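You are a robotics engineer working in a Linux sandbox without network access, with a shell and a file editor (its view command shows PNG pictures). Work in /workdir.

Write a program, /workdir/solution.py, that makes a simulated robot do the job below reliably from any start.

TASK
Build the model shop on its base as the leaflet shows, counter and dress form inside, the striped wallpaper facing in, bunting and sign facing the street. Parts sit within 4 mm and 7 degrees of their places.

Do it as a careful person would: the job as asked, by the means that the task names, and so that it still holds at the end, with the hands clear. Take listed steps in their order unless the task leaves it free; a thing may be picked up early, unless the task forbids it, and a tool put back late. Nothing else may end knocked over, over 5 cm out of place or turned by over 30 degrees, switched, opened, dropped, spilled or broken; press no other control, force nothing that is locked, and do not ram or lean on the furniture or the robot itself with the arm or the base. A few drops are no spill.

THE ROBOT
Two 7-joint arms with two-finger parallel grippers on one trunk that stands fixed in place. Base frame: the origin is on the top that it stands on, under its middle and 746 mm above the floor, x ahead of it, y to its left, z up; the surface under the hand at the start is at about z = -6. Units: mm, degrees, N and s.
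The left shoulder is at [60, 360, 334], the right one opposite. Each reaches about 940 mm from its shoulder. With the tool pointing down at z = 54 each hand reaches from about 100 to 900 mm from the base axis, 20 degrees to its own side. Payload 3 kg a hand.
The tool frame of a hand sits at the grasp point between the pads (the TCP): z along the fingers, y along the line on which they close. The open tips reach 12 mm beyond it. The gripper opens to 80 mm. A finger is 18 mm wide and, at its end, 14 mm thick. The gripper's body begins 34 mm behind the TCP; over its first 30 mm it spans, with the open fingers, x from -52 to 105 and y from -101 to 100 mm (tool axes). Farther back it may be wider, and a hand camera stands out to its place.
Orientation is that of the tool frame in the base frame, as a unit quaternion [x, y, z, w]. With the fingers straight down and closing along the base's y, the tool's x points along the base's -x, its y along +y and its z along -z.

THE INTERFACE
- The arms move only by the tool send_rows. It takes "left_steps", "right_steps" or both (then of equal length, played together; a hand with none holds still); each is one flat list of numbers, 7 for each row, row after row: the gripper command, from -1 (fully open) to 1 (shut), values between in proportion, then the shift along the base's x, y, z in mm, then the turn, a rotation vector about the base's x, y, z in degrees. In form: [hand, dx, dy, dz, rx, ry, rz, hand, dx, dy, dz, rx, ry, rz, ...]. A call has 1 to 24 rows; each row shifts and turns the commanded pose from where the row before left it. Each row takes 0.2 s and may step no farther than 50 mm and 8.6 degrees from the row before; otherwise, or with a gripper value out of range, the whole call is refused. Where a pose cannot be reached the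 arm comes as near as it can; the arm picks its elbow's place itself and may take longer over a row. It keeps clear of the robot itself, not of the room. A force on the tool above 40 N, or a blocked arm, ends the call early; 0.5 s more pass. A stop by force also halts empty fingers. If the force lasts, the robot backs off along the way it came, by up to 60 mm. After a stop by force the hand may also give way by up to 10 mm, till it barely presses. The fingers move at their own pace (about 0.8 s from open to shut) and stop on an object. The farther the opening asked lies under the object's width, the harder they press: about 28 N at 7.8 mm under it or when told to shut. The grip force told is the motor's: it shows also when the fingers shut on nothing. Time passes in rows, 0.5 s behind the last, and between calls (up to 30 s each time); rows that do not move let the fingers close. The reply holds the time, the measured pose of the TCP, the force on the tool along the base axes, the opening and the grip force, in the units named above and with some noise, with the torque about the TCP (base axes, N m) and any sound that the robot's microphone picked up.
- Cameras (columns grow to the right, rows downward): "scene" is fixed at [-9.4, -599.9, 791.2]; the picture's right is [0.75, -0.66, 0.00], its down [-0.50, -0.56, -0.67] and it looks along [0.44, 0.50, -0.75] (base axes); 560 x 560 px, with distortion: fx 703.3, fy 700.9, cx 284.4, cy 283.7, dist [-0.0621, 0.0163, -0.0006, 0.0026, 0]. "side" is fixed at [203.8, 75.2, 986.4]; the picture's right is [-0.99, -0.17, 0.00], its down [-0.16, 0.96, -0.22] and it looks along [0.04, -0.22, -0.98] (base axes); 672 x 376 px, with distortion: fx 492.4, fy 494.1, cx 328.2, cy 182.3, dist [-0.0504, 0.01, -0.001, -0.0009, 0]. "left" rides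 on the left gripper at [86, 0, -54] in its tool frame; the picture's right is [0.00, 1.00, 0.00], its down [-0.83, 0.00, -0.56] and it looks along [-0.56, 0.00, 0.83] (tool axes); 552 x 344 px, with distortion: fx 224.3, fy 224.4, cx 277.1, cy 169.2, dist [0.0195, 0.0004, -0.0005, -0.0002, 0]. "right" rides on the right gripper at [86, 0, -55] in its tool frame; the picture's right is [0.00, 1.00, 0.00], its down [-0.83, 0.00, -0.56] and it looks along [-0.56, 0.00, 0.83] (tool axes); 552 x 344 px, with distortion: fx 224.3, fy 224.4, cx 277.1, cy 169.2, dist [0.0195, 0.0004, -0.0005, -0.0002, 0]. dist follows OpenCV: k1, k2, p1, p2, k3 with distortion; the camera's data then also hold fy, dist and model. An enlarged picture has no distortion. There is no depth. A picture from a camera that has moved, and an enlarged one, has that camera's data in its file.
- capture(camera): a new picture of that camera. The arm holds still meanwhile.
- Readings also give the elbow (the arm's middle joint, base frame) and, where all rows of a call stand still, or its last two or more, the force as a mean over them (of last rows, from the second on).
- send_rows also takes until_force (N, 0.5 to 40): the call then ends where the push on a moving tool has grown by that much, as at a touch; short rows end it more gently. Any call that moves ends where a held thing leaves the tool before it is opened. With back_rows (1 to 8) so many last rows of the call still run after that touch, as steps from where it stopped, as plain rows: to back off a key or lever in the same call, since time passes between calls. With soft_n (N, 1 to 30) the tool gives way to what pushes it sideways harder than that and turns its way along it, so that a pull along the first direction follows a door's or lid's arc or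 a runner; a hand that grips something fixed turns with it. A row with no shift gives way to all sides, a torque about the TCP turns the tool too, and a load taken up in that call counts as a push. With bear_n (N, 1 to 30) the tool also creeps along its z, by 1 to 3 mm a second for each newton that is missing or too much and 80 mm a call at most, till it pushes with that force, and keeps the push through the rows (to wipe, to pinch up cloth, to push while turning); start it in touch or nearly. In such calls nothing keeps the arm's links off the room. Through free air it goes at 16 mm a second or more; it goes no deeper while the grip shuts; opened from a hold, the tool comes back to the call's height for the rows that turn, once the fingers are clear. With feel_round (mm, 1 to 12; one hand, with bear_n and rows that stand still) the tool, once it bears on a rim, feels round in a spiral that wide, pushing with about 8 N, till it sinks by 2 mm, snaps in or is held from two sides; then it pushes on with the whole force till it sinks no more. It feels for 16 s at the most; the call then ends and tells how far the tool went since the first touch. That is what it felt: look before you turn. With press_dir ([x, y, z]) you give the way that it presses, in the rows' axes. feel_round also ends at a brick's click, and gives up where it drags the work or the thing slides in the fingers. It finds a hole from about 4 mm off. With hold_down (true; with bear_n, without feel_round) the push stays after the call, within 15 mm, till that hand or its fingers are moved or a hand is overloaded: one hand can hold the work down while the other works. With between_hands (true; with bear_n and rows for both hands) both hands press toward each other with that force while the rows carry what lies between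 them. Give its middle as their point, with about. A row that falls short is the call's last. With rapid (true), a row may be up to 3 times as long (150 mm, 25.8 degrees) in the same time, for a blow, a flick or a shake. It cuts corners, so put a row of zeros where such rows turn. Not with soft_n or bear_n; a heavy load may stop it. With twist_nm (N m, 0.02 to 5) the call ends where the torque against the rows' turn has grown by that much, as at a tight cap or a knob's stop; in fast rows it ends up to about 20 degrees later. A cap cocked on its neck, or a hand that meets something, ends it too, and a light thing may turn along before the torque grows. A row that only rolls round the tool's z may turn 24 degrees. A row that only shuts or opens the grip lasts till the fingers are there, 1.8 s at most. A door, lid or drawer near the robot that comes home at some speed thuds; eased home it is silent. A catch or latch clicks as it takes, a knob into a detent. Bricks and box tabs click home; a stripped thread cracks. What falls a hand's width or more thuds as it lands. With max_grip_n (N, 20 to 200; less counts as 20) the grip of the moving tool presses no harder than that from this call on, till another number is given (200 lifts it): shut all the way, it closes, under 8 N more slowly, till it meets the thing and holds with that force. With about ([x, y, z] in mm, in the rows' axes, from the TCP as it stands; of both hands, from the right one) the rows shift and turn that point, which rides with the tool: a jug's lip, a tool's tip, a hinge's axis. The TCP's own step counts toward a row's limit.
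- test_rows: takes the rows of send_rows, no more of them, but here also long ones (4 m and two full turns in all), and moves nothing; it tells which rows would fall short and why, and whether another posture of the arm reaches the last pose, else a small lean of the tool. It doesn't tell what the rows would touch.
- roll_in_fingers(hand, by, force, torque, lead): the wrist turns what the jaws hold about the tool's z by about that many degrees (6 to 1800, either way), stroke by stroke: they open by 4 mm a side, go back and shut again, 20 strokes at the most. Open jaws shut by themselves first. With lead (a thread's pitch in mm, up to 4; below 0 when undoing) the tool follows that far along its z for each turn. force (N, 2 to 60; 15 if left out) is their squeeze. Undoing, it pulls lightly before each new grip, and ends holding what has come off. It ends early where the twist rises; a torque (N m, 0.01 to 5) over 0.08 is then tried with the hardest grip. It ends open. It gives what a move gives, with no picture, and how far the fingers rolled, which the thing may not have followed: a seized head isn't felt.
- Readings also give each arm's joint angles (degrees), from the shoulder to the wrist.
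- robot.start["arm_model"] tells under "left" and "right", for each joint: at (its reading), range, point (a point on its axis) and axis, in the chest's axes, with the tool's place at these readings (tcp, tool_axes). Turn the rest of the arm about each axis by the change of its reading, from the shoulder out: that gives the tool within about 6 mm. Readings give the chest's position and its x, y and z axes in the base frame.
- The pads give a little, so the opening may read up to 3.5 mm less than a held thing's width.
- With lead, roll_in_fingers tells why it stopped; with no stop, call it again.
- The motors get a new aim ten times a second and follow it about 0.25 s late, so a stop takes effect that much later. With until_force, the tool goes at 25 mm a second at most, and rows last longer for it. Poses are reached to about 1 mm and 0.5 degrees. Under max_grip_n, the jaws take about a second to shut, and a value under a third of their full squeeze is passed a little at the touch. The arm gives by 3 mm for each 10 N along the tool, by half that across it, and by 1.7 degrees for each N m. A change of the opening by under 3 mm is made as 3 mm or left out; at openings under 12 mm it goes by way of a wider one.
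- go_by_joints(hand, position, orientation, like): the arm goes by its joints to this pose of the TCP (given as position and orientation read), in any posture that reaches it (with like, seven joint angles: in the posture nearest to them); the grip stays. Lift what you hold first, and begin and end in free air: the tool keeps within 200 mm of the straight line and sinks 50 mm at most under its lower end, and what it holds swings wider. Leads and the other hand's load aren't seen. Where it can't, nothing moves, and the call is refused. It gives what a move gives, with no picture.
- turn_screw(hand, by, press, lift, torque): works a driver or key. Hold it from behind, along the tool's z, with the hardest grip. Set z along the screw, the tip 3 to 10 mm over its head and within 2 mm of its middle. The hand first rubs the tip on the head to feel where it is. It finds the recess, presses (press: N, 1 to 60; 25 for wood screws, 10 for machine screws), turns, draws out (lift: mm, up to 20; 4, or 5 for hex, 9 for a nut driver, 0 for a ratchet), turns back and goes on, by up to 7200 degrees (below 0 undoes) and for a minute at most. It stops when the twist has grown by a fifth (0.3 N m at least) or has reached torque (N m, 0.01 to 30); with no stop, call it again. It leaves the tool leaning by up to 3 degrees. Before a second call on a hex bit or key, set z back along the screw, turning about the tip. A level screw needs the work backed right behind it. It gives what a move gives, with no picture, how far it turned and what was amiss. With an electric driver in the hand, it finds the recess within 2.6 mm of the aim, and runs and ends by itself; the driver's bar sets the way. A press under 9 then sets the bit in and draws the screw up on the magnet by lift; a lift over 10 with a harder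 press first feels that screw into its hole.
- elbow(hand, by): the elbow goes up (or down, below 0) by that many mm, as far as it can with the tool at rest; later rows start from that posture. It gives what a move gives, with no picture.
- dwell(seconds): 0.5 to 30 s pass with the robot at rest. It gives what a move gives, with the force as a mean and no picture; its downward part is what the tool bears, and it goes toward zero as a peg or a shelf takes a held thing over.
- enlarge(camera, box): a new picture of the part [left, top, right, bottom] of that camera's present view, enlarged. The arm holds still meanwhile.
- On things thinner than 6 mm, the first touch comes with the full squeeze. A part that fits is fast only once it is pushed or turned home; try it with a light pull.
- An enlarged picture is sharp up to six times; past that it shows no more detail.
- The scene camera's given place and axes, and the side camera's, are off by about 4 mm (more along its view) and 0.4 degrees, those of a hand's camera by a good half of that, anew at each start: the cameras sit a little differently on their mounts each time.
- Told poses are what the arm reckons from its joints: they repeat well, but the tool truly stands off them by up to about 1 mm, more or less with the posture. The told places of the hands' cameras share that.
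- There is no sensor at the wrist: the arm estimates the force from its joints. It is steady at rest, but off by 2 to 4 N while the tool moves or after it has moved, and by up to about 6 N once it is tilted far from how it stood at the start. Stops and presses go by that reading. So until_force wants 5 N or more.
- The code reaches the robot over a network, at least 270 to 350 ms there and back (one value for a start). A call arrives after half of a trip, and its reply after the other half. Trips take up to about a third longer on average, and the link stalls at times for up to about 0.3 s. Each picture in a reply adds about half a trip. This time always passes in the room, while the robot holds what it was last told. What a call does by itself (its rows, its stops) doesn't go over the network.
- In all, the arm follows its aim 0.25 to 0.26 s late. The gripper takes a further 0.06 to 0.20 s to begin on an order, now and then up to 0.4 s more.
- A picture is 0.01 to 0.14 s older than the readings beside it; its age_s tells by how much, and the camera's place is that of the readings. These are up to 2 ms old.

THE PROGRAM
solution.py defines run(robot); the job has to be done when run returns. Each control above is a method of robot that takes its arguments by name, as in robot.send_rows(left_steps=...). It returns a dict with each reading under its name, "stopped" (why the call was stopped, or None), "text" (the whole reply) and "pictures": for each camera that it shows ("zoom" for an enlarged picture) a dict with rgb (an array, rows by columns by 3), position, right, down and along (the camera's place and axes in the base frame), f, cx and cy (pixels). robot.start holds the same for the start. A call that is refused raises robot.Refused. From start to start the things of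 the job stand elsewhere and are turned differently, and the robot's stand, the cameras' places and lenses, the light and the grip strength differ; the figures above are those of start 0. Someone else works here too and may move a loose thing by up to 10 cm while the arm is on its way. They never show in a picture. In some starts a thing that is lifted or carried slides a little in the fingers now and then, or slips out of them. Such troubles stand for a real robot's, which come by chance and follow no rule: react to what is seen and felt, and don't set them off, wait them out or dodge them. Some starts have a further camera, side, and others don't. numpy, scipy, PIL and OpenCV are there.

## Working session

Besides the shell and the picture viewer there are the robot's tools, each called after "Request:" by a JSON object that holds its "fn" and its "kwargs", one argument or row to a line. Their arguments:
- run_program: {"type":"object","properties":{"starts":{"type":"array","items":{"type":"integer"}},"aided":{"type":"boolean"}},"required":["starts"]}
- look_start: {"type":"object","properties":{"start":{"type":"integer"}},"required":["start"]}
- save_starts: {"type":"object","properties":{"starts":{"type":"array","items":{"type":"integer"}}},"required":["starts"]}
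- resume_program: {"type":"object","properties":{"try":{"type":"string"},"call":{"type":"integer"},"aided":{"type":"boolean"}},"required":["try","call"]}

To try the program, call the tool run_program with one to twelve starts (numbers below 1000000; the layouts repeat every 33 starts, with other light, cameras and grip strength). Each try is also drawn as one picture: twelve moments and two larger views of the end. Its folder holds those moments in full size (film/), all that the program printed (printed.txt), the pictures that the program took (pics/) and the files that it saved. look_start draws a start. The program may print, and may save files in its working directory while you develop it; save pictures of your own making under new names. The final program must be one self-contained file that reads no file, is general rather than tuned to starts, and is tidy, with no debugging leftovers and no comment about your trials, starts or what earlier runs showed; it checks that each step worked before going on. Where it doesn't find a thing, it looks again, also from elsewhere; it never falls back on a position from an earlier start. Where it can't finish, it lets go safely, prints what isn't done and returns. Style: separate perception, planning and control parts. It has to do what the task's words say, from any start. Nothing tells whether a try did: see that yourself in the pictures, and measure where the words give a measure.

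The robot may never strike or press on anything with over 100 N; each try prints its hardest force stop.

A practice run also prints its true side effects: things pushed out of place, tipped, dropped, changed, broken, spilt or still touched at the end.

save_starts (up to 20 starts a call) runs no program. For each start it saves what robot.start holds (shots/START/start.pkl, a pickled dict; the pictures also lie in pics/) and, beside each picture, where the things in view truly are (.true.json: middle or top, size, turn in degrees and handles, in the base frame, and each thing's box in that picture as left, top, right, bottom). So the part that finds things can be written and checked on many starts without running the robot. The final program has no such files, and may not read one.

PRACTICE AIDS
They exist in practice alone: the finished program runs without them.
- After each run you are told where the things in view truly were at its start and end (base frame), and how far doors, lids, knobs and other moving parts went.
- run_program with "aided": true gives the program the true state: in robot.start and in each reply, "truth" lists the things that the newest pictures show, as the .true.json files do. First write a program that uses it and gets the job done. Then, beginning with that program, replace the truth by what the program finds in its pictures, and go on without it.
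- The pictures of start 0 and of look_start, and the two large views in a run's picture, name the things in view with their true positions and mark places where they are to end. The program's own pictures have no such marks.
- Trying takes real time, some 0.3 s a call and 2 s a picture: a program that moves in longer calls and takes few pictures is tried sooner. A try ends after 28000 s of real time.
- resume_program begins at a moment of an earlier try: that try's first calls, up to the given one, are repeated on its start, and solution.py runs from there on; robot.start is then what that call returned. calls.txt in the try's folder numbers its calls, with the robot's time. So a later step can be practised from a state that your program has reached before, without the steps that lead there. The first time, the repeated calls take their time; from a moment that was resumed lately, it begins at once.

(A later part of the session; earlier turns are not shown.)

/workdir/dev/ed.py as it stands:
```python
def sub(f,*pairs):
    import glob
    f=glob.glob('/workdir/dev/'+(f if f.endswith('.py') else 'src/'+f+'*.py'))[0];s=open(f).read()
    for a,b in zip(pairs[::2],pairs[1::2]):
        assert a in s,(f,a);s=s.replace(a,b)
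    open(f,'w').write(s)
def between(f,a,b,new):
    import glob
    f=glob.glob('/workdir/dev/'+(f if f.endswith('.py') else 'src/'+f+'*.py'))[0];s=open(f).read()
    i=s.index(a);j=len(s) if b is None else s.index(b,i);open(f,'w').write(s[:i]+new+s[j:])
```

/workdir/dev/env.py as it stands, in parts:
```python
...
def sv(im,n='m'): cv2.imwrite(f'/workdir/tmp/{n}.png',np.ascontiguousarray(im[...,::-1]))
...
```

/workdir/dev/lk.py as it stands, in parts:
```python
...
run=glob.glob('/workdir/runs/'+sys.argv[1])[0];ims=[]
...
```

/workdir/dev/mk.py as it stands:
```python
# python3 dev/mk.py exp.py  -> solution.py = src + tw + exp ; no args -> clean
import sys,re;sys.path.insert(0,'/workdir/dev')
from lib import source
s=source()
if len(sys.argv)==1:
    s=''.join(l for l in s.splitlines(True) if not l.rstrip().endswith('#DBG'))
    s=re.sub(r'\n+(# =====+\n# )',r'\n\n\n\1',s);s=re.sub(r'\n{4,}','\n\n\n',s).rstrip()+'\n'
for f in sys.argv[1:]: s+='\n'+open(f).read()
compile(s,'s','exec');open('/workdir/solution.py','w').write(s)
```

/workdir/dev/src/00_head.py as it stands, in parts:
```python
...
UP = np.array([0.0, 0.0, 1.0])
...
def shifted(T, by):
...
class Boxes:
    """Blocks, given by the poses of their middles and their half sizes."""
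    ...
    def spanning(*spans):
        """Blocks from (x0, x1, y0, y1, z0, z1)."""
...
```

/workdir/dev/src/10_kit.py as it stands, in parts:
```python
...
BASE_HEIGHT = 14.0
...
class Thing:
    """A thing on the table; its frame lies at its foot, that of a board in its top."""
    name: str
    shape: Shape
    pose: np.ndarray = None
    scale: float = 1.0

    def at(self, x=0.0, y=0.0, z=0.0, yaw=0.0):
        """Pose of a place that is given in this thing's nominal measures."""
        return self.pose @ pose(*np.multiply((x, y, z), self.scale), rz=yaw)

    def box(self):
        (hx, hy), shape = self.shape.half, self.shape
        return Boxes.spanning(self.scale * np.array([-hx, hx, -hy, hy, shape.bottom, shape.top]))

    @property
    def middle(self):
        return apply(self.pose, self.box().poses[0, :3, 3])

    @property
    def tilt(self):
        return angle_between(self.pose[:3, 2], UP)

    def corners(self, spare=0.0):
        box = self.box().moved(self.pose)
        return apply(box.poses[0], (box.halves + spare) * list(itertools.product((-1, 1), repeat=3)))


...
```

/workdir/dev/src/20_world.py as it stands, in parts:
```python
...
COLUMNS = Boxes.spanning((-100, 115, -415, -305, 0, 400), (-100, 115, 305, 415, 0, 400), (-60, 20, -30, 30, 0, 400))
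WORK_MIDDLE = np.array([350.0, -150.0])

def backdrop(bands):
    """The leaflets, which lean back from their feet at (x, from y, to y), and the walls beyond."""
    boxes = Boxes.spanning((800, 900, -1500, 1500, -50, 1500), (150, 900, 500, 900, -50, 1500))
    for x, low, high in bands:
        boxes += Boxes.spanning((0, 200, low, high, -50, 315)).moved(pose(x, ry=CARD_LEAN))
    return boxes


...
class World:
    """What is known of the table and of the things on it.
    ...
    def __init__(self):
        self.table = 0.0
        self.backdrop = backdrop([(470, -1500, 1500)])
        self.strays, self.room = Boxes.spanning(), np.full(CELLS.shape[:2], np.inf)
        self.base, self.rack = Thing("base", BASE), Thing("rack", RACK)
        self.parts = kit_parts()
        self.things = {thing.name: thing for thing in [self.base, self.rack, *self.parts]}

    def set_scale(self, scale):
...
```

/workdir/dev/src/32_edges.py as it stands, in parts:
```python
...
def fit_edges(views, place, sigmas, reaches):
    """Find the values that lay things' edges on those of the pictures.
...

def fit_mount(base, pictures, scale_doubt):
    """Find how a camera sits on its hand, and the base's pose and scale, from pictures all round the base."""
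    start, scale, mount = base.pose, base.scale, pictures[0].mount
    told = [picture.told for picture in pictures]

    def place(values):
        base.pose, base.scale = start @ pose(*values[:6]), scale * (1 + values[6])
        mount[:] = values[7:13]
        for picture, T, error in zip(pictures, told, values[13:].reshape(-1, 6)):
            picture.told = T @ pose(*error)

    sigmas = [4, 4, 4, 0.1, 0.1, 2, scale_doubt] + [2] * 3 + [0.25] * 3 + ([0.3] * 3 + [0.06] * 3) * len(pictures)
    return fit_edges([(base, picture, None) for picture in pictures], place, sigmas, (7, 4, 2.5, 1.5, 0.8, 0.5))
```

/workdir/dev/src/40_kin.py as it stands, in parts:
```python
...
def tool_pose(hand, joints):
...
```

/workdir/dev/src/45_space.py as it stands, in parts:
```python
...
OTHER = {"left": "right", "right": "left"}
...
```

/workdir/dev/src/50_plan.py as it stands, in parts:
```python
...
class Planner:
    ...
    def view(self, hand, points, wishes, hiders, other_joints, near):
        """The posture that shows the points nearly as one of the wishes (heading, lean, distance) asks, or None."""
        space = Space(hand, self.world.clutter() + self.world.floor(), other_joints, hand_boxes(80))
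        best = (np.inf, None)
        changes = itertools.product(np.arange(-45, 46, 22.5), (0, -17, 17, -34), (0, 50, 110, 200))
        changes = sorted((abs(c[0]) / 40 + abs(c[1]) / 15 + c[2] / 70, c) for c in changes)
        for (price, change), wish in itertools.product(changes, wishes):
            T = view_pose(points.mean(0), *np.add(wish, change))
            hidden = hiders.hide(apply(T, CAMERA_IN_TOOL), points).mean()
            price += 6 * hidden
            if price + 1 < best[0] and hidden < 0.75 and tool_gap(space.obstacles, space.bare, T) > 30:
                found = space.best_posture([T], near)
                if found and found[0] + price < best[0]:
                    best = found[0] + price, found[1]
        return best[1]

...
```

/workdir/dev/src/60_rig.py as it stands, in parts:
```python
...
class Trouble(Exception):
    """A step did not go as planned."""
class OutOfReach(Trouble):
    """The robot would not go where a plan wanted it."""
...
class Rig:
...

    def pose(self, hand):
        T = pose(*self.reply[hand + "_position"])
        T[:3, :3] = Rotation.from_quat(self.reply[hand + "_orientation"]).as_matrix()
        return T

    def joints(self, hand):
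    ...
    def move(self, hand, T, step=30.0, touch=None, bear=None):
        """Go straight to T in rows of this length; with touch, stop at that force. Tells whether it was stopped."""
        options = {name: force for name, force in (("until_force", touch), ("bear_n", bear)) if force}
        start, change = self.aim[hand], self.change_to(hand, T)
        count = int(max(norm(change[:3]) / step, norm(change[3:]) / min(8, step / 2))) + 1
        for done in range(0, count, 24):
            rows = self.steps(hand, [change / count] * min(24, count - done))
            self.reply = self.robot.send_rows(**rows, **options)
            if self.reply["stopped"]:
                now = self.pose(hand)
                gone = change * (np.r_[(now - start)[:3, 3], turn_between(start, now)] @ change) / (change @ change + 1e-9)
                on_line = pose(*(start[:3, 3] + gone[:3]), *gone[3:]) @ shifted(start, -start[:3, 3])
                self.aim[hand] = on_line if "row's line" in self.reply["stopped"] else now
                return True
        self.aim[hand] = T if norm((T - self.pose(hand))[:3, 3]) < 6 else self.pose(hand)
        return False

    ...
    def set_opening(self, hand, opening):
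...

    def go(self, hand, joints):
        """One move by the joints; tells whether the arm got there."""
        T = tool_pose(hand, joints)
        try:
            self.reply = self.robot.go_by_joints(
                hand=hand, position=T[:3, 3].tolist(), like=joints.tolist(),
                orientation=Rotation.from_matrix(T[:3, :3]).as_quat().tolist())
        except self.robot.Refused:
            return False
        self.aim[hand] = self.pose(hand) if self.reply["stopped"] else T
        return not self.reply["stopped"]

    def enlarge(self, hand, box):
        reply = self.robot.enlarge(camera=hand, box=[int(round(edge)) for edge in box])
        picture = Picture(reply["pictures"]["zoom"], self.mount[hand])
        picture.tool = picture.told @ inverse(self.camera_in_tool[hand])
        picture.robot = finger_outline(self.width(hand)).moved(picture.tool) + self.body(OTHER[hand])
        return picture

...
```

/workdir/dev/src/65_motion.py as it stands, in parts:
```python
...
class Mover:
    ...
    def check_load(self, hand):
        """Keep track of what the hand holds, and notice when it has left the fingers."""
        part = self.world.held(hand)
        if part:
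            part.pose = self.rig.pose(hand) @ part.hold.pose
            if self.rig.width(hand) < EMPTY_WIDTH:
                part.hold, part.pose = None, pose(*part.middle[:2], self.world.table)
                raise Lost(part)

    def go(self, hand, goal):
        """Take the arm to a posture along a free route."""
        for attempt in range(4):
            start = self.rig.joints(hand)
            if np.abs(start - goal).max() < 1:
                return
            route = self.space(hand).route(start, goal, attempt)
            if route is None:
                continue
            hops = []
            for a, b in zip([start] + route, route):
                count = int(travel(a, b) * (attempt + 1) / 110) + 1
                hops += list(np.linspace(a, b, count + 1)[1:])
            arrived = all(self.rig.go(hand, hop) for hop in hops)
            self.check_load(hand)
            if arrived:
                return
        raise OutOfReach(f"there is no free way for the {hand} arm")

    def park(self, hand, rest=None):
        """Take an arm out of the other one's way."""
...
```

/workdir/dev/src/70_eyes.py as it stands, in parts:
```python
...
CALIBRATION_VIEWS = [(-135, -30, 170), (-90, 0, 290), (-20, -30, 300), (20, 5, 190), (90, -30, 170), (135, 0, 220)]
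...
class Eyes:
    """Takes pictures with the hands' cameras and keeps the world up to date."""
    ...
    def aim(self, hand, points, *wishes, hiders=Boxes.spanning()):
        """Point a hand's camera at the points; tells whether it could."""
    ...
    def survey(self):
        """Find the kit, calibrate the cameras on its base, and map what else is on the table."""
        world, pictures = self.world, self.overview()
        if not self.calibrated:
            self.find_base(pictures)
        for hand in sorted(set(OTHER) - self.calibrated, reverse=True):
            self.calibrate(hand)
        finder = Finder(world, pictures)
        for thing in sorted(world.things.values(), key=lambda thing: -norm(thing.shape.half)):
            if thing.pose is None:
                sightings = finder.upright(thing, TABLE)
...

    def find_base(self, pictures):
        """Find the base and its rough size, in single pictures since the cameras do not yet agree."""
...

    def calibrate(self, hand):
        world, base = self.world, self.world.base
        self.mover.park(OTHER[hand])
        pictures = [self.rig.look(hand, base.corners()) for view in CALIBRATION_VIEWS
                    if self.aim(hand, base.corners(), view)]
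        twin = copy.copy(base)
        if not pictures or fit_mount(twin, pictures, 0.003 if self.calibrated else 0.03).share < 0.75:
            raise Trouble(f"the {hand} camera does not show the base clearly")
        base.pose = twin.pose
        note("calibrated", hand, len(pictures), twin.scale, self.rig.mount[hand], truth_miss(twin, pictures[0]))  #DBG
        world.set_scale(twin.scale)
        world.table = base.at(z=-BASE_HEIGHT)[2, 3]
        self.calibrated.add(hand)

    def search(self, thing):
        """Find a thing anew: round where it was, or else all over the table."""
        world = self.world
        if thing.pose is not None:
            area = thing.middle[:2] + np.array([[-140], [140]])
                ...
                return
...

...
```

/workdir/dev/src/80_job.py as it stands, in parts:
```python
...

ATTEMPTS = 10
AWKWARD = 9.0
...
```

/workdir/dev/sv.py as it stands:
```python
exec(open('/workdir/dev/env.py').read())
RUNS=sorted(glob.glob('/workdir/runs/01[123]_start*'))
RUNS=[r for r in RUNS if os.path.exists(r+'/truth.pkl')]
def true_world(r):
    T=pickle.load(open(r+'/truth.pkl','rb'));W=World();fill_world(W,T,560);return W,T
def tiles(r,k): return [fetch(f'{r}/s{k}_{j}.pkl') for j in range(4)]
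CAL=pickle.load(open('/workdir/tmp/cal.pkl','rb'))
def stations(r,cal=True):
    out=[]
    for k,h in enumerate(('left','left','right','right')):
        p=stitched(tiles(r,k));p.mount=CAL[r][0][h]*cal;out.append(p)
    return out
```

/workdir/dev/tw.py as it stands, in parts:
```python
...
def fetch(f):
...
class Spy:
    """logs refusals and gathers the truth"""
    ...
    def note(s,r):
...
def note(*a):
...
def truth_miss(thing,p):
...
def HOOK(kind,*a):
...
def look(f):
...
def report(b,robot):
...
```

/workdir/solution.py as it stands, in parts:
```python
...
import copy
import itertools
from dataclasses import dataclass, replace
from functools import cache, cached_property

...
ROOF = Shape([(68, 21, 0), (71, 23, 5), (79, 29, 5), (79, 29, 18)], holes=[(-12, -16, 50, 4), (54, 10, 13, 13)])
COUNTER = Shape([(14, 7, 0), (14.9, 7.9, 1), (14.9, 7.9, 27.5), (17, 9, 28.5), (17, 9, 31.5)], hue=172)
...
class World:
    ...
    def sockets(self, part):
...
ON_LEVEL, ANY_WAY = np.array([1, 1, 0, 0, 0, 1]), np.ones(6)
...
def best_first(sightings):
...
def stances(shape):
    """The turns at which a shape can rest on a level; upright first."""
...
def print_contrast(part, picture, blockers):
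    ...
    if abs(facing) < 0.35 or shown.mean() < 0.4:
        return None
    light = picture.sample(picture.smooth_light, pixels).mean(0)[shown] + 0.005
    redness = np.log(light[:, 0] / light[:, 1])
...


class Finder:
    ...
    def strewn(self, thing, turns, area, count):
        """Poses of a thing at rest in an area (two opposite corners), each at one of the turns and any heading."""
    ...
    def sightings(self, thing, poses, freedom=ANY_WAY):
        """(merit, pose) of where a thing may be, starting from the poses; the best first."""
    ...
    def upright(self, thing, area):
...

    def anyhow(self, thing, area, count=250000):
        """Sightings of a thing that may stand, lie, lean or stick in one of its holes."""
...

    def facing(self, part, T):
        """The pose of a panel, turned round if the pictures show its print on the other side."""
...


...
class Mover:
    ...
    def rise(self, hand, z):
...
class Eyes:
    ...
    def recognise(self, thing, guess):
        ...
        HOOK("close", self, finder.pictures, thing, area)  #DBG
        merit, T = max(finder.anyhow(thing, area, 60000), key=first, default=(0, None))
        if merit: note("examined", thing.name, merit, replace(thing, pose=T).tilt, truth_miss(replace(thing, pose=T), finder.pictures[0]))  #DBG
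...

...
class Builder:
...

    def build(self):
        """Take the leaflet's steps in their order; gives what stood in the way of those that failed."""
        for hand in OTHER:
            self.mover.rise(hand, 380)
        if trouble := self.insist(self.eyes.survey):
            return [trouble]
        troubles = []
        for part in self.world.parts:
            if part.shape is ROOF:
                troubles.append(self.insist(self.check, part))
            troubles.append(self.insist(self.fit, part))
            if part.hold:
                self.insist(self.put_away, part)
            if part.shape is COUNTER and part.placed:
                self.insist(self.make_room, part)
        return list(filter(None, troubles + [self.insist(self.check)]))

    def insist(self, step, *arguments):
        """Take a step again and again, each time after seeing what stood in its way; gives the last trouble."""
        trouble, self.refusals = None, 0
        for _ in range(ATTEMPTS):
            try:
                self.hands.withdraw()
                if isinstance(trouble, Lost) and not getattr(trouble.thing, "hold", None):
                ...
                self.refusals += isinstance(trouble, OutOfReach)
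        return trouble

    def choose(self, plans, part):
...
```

View /workdir/tmp/m.png

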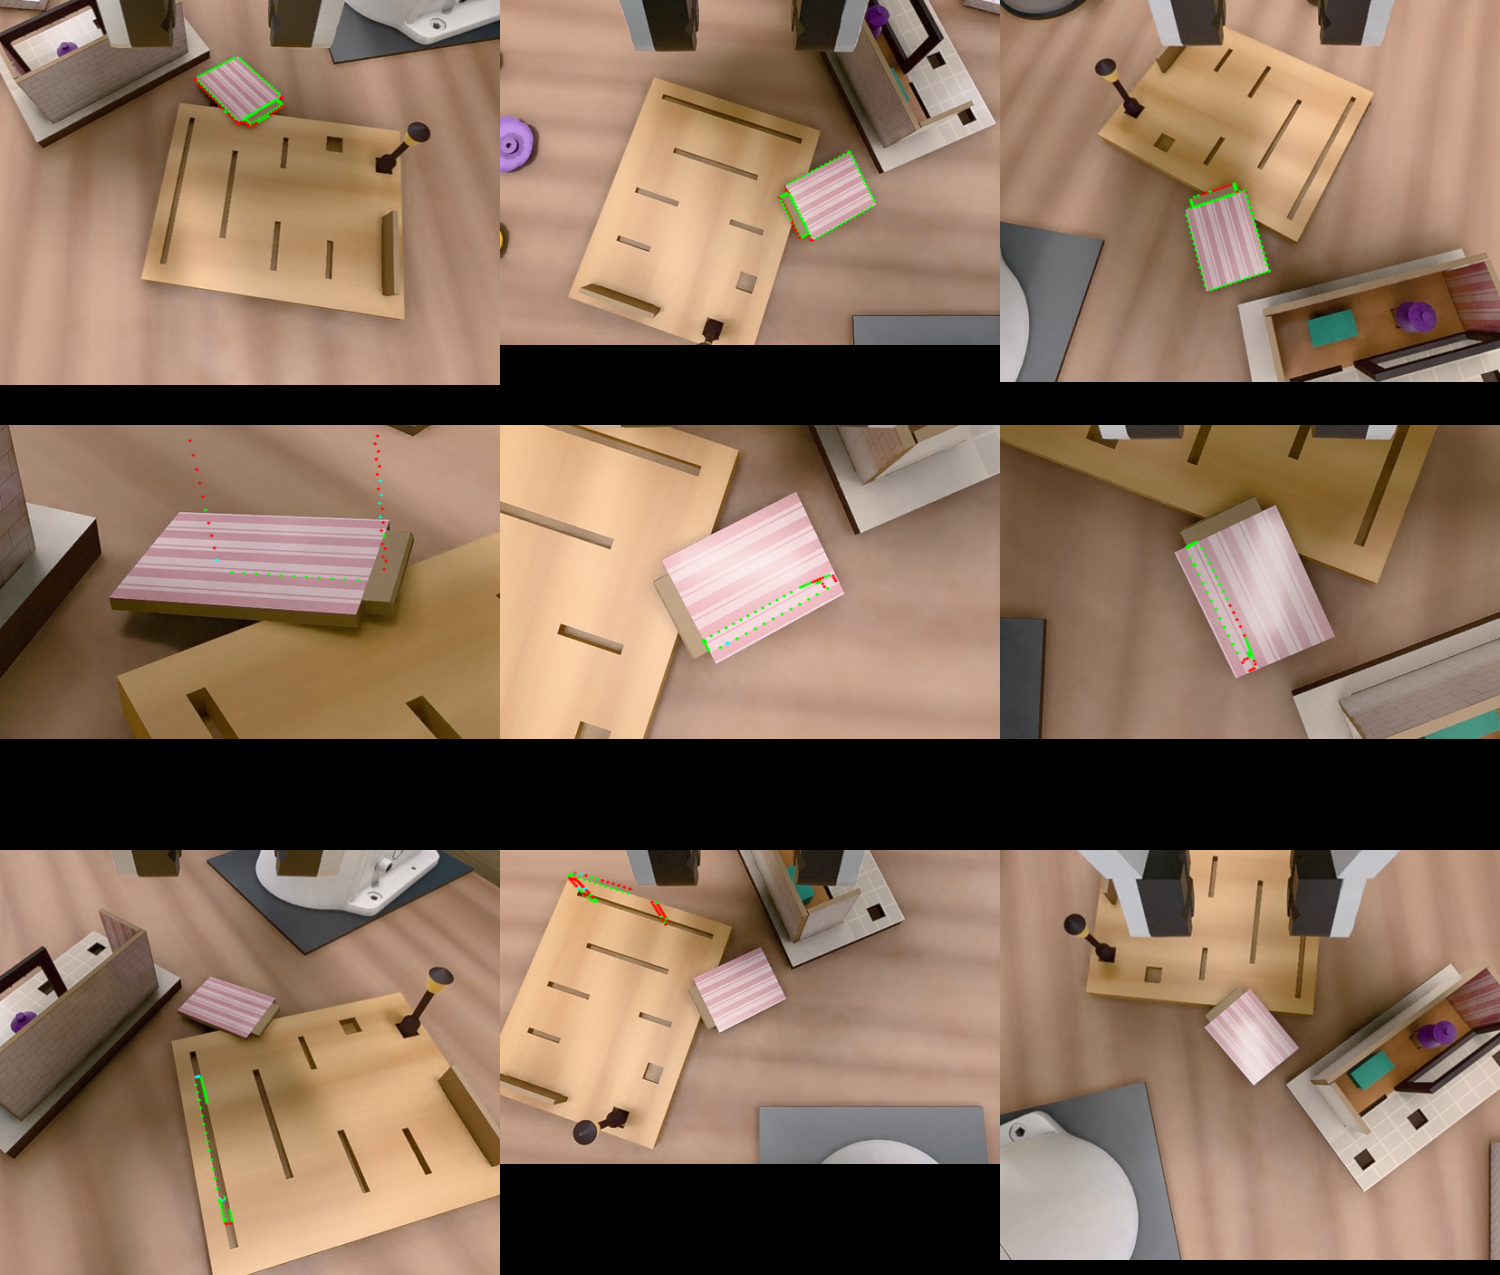

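```bash
cd /workdir && sed -n 252,262p runs/027_start1/log.txt | cut -c1-260; grep -c REFUSED runs/027_start*/log.txt; grep -h REFUSED runs/02[47]*/log.txt | sed 's/.*}//' | cut -c1-100 | sort | uniq -c
```

```text
  1446 GO off 34.653 None [ 30. -63.  55.  77.  27. 106.  23.] [49.0, -33.1, 74.9, 78.3, -7.9, 100.7, 46.2]
  1448 GO off 19.571 None [ 21. -65.  67.  86.  35.  94.  29.] [28.1, -46.9, 78.0, 87.7, 15.8, 87.0, 40.7]
  1453   saved 31 close
  1453 examined gate 0.456 41.968 [ 247.9 -502.1  -11.8] tilt 98 !!! tool [ 538.9   -9.4 -152.4]
  1453 TROUBLE the gate is not where it was
  1453 TROUBLE there is no free way for the right arm
  1453 ==== rescue gate left 2.034 3.771 [-0.52  0.    8.76]
  1476 TROUBLE there is no free way for the right arm
  1476 ==== roof right 3.633 lean -12.0 to base
  1486 TROUBLE there is no free way for the right arm
  1486 ==== roof right 3.932 lean 12.0 to base
runs/027_start0/log.txt:4
runs/027_start1/log.txt:4
runs/027_start2/log.txt:9
     40  it found no way there; nothing moved
```

```bash
cd /workdir && cat > tmp/e.py <<'E'
exec(open('/workdir/dev/ed.py').read())
sub('20','''    boxes = Boxes.spanning((800, 900, -1500, 1500, -50, 1500), (150, 900, 500, 900, -50, 1500))
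''','''    boxes = WALLS
''','''WORK_MIDDLE =''','''WALLS = Boxes.spanning((800, 900, -1500, 1500, -50, 1500), (150, 900, 500, 900, -50, 1500),
                       (-1000, 150, 522, 900, -50, 1500), (-1000, -260, -1500, 1500, -50, 1500))
WORK_MIDDLE =''','self.table = 0.0','self.table = -6.0')
between('32','def fit_mount(',None,'''def fit_mount(base, pictures, scale_doubt, rise):
    """(fit, base, camera's error on its hand) by pictures all round the base, which is first taken that much higher."""
    twin, start, mount = copy.copy(base), shifted(base.pose, rise * UP), np.zeros(6)
    views = [(twin, copy.copy(picture), None) for picture in pictures]

    def place(values):
        twin.pose, twin.scale, mount[:] = start @ pose(*values[:6]), base.scale * (1 + values[6]), values[7:13]
        for (_, view, _), picture, error in zip(views, pictures, values[13:].reshape(-1, 6)):
            view.told, view.mount = picture.told @ pose(*error), mount

    sigmas = [4, 4, 6, 0.1, 0.1, 2, scale_doubt] + [2] * 3 + [0.25] * 3 + ([0.3] * 3 + [0.06] * 3) * len(pictures)
    return fit_edges(views, place, sigmas, (7, 4, 2.5, 1.5, 0.8, 0.5)), twin, mount

''')
between('70','    def calibrate(','    def search(','''    def calibrate(self, hand):
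        world, base = self.world, self.world.base
        self.mover.park(OTHER[hand])
        pictures = [self.rig.look(hand, base.corners()) for view in CALIBRATION_VIEWS
                    if self.aim(hand, base.corners(), view)]
        HOOK("cal", self, pictures)  #DBG
        fits = [fit_mount(base, pictures, 0.003 if self.calibrated else 0.03, rise) for rise in (0, -5, 5, -10, 10)]
        note("  shares", [round(float(f[0].share), 2) for f in fits], [round(float(f[1].pose[2, 3]), 1) for f in fits])  #DBG
        fit, twin, mount = max(fits, key=lambda found: found[0].share)
        if fit.share < 0.75:
            raise Trouble(f"the {hand} camera does not show the base clearly")
        base.pose, self.rig.mount[hand][:] = twin.pose, mount
        note("calibrated", hand, len(pictures), twin.scale, self.rig.mount[hand], truth_miss(twin, pictures[0]))  #DBG
        world.set_scale(twin.scale)
        world.table = base.at(z=-BASE_HEIGHT)[2, 3]
        self.calibrated.add(hand)

''')
sub('70','''        if not self.calibrated:
            self.find_base(pictures)
''','''        if len(self.calibrated) < 2:
            self.calibrated.clear()
            self.find_base(pictures)
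''')
between('60','    def go(','    def enlarge','''    def go(self, hand, joints):
        """One move by the joints; tells whether the robot took it on."""
        T = tool_pose(hand, joints)
        try:
            self.reply = self.robot.go_by_joints(
                hand=hand, position=T[:3, 3].tolist(), like=joints.tolist(),
                orientation=Rotation.from_matrix(T[:3, :3]).as_quat().tolist())
        except self.robot.Refused:
            return False
        self.aim[hand] = self.pose(hand) if self.stop else T
        return True

''')
sub('60','''    def pose(self, hand):''','''    @property
    def stop(self):
        return self.reply.get("stopped") or ""

    def pose(self, hand):''','if self.reply["stopped"]:','if self.stop:','''in self.reply["stopped"] else''','in self.stop else')
sub('65','''            part.pose = self.rig.pose(hand) @ part.hold.pose
''','''            part.pose = self.rig.pose(hand) @ part.hold.pose
            if "left the tool" in self.rig.stop:
                self.rig.set_opening(hand, 0)
''','''            arrived = all(self.rig.go(hand, hop) for hop in hops)
            self.check_load(hand)
            if arrived:
                return
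        raise OutOfReach(f"there is no free way for the {hand} arm")
''','''            if all(self.hop(hand, posture) for posture in hops):
                return
        raise OutOfReach(f"there is no free way for the {hand} arm")

    def hop(self, hand, posture):
        """A short move by the joints, taken back if the arm meets something; tells whether the robot took it on."""
        before = self.rig.joints(hand)
        if not self.rig.go(hand, posture):
            return False
        self.check_load(hand)
        if self.rig.stop:
            self.rig.go(hand, before)
            raise OutOfReach(f"the {hand} arm has met something")
        return True
''')
sub('50','''            if price + 1 < best[0] and hidden < 0.75 and tool_gap''','''            own_side = hand == "left" or T[1, 3] < 200
            if price + 1 < best[0] and hidden < 0.75 and own_side and tool_gap''')
E
python3 tmp/e.py; cat > tmp/a.py <<'E'
exec(open('/workdir/dev/sv.py').read())
print(sorted(os.listdir(RUNS[3]))[:60])
E
python3 tmp/a.py; sed -n 1,40p dev/e_survey.py | cut -c1-200
```

```text
['c_left0.pkl', 'c_left1.pkl', 'c_left2.pkl', 'c_left3.pkl', 'c_left4.pkl', 'c_left5.pkl', 'c_right0.pkl', 'c_right1.pkl', 'c_right2.pkl', 'c_right3.pkl', 'c_right4.pkl', 'c_right5.pkl', 'calls.txt', 'film.png', 'printed.txt', 'r0.pkl', 'r0.png', 'r1.pkl', 'r1.png', 's0_0.pkl', 's0_1.pkl', 's0_2.pkl', 's0_3.pkl', 's0_all.pkl', 's0_all.png', 's1_0.pkl', 's1_1.pkl', 's1_2.pkl', 's1_3.pkl', 's1_all.pkl', 's1_all.png', 's2_0.pkl', 's2_1.pkl', 's2_2.pkl', 's2_3.pkl', 's2_all.pkl', 's2_all.png', 's3_0.pkl', 's3_1.pkl', 's3_2.pkl', 's3_3.pkl', 's3_all.pkl', 's3_all.png', 'solution.py', 'truth.pkl']
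STATIONS=[('left',(300,70),0),('left',(330,-170),0),('right',(380,-330),0),('right',(270,-590),-20)]
def run(robot):
    np.set_printoptions(suppress=True,precision=1,linewidth=150)
    robot=Spy(robot);rig=Rig(robot);W=World();P=Planner(W);M=Mover(rig,W);seen=robot.seen
    for h in OTHER: M.rise(h,380)
    M.go('right',RESTS['right'][0])
    for k,(h,xy,heading) in enumerate(STATIONS):
        M.go(OTHER[h],RESTS[OTHER[h]][0])
        q=P.view(h,np.r_[xy,0],heading,-CAMERA_TILT,430,rig.joints(OTHER[h]),rig.joints(h));M.go(h,q)
        keep(f's{k}_all',rig.look(h))
        for j,(u,v) in enumerate(itertools.product((0,262),(0,163))): keep(f's{k}_{j}',rig.enlarge(h,(u,v,u+290,v+181)),False)
    T=list(seen.values());pickle.dump(T,open('truth.pkl','wb'))
    fill_world(W,T,max([t['centre'][0] for t in T if t['name']!='shop leaflet'])+65)
    for h in ('right','left'):
        M.go(OTHER[h],RESTS[OTHER[h]][0]);t0=rig.reply['time']
        for k,(heading,lean,d) in enumerate([(-135,-30,170),(-90,0,290),(-20,-30,300),(20,5,190),(90,-30,170),(135,0,220)]):
            q=P.view(h,W.base.pose[:3,3],heading,lean,d,rig.joints(OTHER[h]),rig.joints(h))
            if q is None: print('noview',h,k);continue
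            try: M.go(h,q)
            except Trouble as e: print(e,rig.joints(h),q,M.space(h).gap(np.array([rig.joints(h),q])));continue
            keep(f'c_{h}{k}',rig.look(h,apply(W.base.pose,BASE.rings.reshape(-1,3)*W.base.scale)),False)
        print(h,rig.reply['time']-t0)
    for k,heading in enumerate((90,-90)):
        q=P.view(h,W.rack.at(0,0,30)[:3,3],yaw_of(W.rack.pose)+heading,0,260,rig.joints(OTHER[h]),rig.joints(h))
        if q is None: print('noview rack',k);continue
        try: M.go(h,q)
        except Trouble as e: print(e,rig.joints(h),q);continue
        keep(f'r{k}',rig.look(h,apply(W.rack.at(0,0,30),RACK.rings.reshape(-1,3)*1.2)))
    return
```

```bash
cd /workdir && cat > tmp/a.py <<'E'
exec(open('/workdir/dev/sv.py').read())
for r in RUNS[int(sys.argv[1])::2]:
    V,T=true_world(r);W=World();P=stations(r,False);E=Eyes(None,W,None,None);E.find_base(P)
    out=f'{r[-7:]} tab {V.table:.0f} init {(V.base.pose-W.base.pose)[:3,3].round()} s {V.base.scale-W.base.scale:.2f}'
    for k,h in enumerate(('right','left')):
        C=[fetch(f) for f in sorted(glob.glob(f'{r}/c_{h}?.pkl'))]
        F=[fit_mount(W.base,C,.003 if k else .03,z) for z in (0,-5,5,-10,10)]
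        f,tw,m=max(F,key=lambda f:f[0].share);W.base.pose=tw.pose;W.set_scale(tw.scale)
        out+=f' | {len(C)} '+' '.join(f'{f.share:.2f}:{(V.base.pose-t.pose)[2,3]:.1f}' for f,t,_ in F)
    print(out,flush=True)
E
(python3 tmp/a.py 0 > tmp/o0 2>&1 & python3 tmp/a.py 1 > tmp/o1 2>&1; wait); cat tmp/o0 tmp/o1
```

```text
_start1 tab -3 init [-1.  0.  3.] s -0.01 | 6 0.99:0.4 0.99:0.4 0.99:0.3 0.69:8.5 0.99:0.3 | 5 0.98:0.9 0.98:1.1 0.98:0.8 0.98:1.2 0.98:0.7
start34 tab -3 init [ 1. -3.  3.] s -0.01 | 6 0.98:0.4 0.98:0.4 0.98:0.3 0.68:8.5 0.98:0.3 | 5 0.98:-0.3 0.98:-0.2 0.98:-0.4 0.98:-0.0 0.98:-0.6
start37 tab -8 init [-2. -1. -2.] s 0.03 | 6 0.99:0.0 0.99:0.1 0.99:-0.0 0.80:8.4 0.99:-0.1 | 6 0.98:0.0 0.98:0.1 0.98:-0.0 0.89:0.0 0.98:-0.1
start40 tab -9 init [-3.  1. -3.] s -0.01 | 6 0.98:0.2 0.98:0.2 0.98:0.1 0.98:0.3 0.88:-3.1 | 6 0.97:0.4 0.97:0.5 0.97:0.4 0.97:0.5 0.97:0.4
start43 tab -6 init [-1. -3.  0.] s 0.00 | 6 0.98:-0.2 0.73:5.5 0.98:-0.2 0.72:6.0 0.89:-2.3 | 6 0.98:-1.0 0.98:-0.9 0.98:-1.1 0.98:-0.9 0.98:-1.2
start52 tab -3 init [3. 0. 3.] s -0.02 | 6 0.98:0.0 0.98:0.0 0.98:-0.0 0.98:0.0 0.70:-6.3 | 4 0.99:-2.0 0.99:-1.8 0.99:-2.3 0.99:-1.5 0.99:-2.6
start59 tab -4 init [ 5. -2.  2.] s -0.02 | 6 0.99:0.0 0.99:0.1 0.99:-0.0 0.91:4.3 0.73:-10.1 | 6 0.98:0.1 0.98:0.1 0.98:0.0 0.98:0.2 0.98:-0.0
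start63 tab -6 init [1. 3. 0.] s 0.02 | 6 0.98:0.1 0.98:0.2 0.98:0.1 0.98:0.2 0.98:0.1 | 6 0.98:-0.2 0.98:-0.1 0.98:-0.2 0.98:-0.1 0.98:-0.3
_start5 tab -5 init [-3. -0.  1.] s 0.00 | 6 0.99:0.5 0.99:0.5 0.99:0.4 0.73:7.8 0.99:0.4 | 5 0.96:0.5 0.96:0.6 0.96:0.4 0.96:0.7 0.96:0.3
start36 tab -5 init [-0. -3.  1.] s 0.02 | 6 0.98:-0.3 0.98:-0.2 0.98:-0.3 0.98:-0.2 0.98:-0.3 | 6 0.98:0.3 0.98:0.3 0.98:0.2 0.98:0.4 0.98:0.2
start39 tab -5 init [ 4. -1.  1.] s -0.01 | 6 0.99:0.3 0.99:0.3 0.64:-1.1 0.99:0.3 0.56:-9.8 | 6 0.97:-0.5 0.97:-0.4 0.97:-0.5 0.97:-0.3 0.97:-0.6
start42 tab -9 init [ 2.  2. -3.] s 0.00 | 6 0.98:0.7 0.98:0.7 0.98:0.6 0.98:0.8 0.98:0.5 | 6 0.98:0.6 0.98:0.7 0.98:0.6 0.80:6.3 0.98:0.5
start49 tab -5 init [-1. -5.  1.] s 0.01 | 6 0.99:-0.3 0.74:6.7 0.99:-0.3 0.74:6.7 0.99:-0.3 | 4 0.98:1.8 0.98:1.9 0.98:1.6 0.86:10.1 0.98:1.5
start55 tab -4 init [-1. -2.  2.] s -0.01 | 6 0.98:-1.0 0.98:-1.0 0.98:-1.1 0.87:1.7 0.98:-1.2 | 6 0.99:-0.1 0.99:-0.1 0.99:-0.2 0.99:-0.1 0.99:-0.2
start61 tab -6 init [-2. -2.  0.] s 0.02 | 6 0.99:0.6 0.99:0.6 0.99:0.6 0.74:7.0 0.99:0.6 | 4 0.99:0.3 0.99:0.4 0.99:0.3 0.76:9.7 0.99:0.2
start64 tab -2 init [-1. -2.  4.] s -0.01 | 6 0.99:-0.4 0.99:-0.4 0.99:-0.5 0.75:10.3 0.99:-0.5 | 6 0.99:0.3 0.99:0.4 0.99:0.3 0.99:0.4 0.99:0.2
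```

```bash
cd /workdir && cat > tmp/e.py <<'E'
exec(open('/workdir/dev/ed.py').read())
sub('32','def fit_mount(base, pictures, scale_doubt, rise):','def fit_mount(base, pictures, base_sigmas, rise):',
'sigmas = [4, 4, 6, 0.1, 0.1, 2, scale_doubt] + ','sigmas = base_sigmas + ')
sub('70','''        fits = [fit_mount(base, pictures, 0.003 if self.calibrated else 0.03, rise) for rise in (0, -5, 5, -10, 10)]
''','''        sigmas = [1, 1, 0.5, 0.1, 0.1, 0.5, 0.003] if self.calibrated else [4, 4, 6, 0.1, 0.1, 2, 0.03]
        fits = [fit_mount(base, pictures, sigmas, rise) for rise in ([0] if self.calibrated else range(-12, 13, 4))]
''','fit.share < 0.75:\n            raise Trouble(f"the {hand} camera','fit.share < 0.85:\n            raise Trouble(f"the {hand} camera',
'finder.anyhow(thing, area, 60000), key','finder.anyhow(thing, area, 60000, [guess.pose]), key')
between('34','    def anyhow(','    def facing(','''    def anyhow(self, thing, area, count=250000, guesses=()):
        """Sightings of a thing that may stand, lie, lean or stick in one of its holes."""
        if not isinstance(thing, Part):
            return self.upright(thing, area)
        level = stances(thing.shape)
        leaning = level[self.random.integers(len(level), size=20000)]
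        tilts = self.random.normal(0, 0.3, (len(leaning), 3)) * self.random.choice([0.5, 2], (len(leaning), 1))
        leaning[:, :3, :3] = Rotation.from_rotvec(tilts).as_matrix() @ leaning[:, :3, :3]
        known = np.array([goal.pose(goal.turns[0]) for goal in self.world.sockets(thing)] + list(guesses))
        seeds = [self.strewn(thing, level, area, count), self.strewn(thing, leaning, area, 2 * count), known.reshape(-1, 4, 4)]
        return best_first(sighting for poses, freedom in zip(seeds, (ON_LEVEL, ANY_WAY, ANY_WAY / 2))
                          for sighting in self.sightings(thing, poses, freedom))

''')
between('80','    def build(','    def insist(','''    def build(self):
        """Take the leaflet's steps in their order."""
        for hand in OTHER:
            self.mover.rise(hand, 380)
        self.insist(self.eyes.survey)
        for part in self.world.parts:
            if part.shape is ROOF:
                self.insist(self.check, part)
            self.insist(self.fit, part)
            if part.shape is COUNTER:
                self.insist(self.make_room, part)
        self.insist(self.check)

    def finish(self):
        """Set down what a hand still holds, and take the hands clear."""
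        for part in self.world.parts:
            with suppress(Trouble):
                self.insist(self.put_away, part)
        for hand in OTHER:
            with suppress(Trouble):
                self.mover.park(hand)

''')
sub('80','''each time after seeing what stood in its way; gives the last trouble.''','each time after seeing what stood in its way.','''                return None
''','''                return
''','''        return trouble
''','''        raise trouble
''')
between('80','def run(',None,'''def run(robot):
    robot = Spy(robot)  #DBG
    builder = Builder(robot)
    try:
        builder.build()
    except Trouble as trouble:
        missing = ", ".join(part.name for part in builder.world.parts if not part.placed)
        print(f"Not done, since {trouble}. Not seated: {missing or 'none that is known of'}.")
    report(builder, robot)  #DBG
    builder.finish()
''')
sub('00','import itertools\n','import itertools\nfrom contextlib import suppress\n')
E
python3 tmp/e.py; python3 dev/mk.py dev/tw.py && sed -i 's/^ATTEMPTS = 10/ATTEMPTS = 4/' solution.py; python3 dev/names.py; python3 dev/lk.py 027_start1 8 10 22
```

```text
8 wide gate 3 8 s
   0.93 tilt 98 [-0.   0.8 -0.3] tilt 98
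   0.65 tilt 10 [  4.9  19.8 -29. ] tilt 98 
   0.59 tilt 0 [ -8.1  -0.4 -26.2] tilt 98 
   0.57 tilt 12 [ 19.7   1.  -29.4] tilt 98 
      face gate 1.0 0.113067955
      face gate 1.0 0.11667043
      face gate 1.0 0.08581708
10 wide gate 3 8 s
   1.01 tilt 98 [ 0.1  0.8 -2.4] tilt 98
   0.69 tilt 112 [-69.7 -80.7 -34.6] tilt 98 
   0.67 tilt 1 [-71.1 -84.  -44.9] tilt 98 
   0.66 tilt 90 [135.8  45.9   9. ] tilt 98 
      face gate 1.0 0.117835745
      face gate 1.0 0.10300934
      face gate 1.0 0.025535278
22 wide gate 3 8 s
   1.03 tilt 98 [ 0.1  0.6 -0.4] tilt 98
   0.71 tilt 3 [ -75.9 -102.9  -32.2] tilt 98 
   0.7 tilt 1 [-71.6 -88.8 -45.3] tilt 98 
   0.69 tilt 100 [ -76.9 -106.1  -31.2] tilt 98 
      face gate 1.0 0.11873263
      face gate 1.0 0.10874009
      face gate 1.0 0.04157257
```

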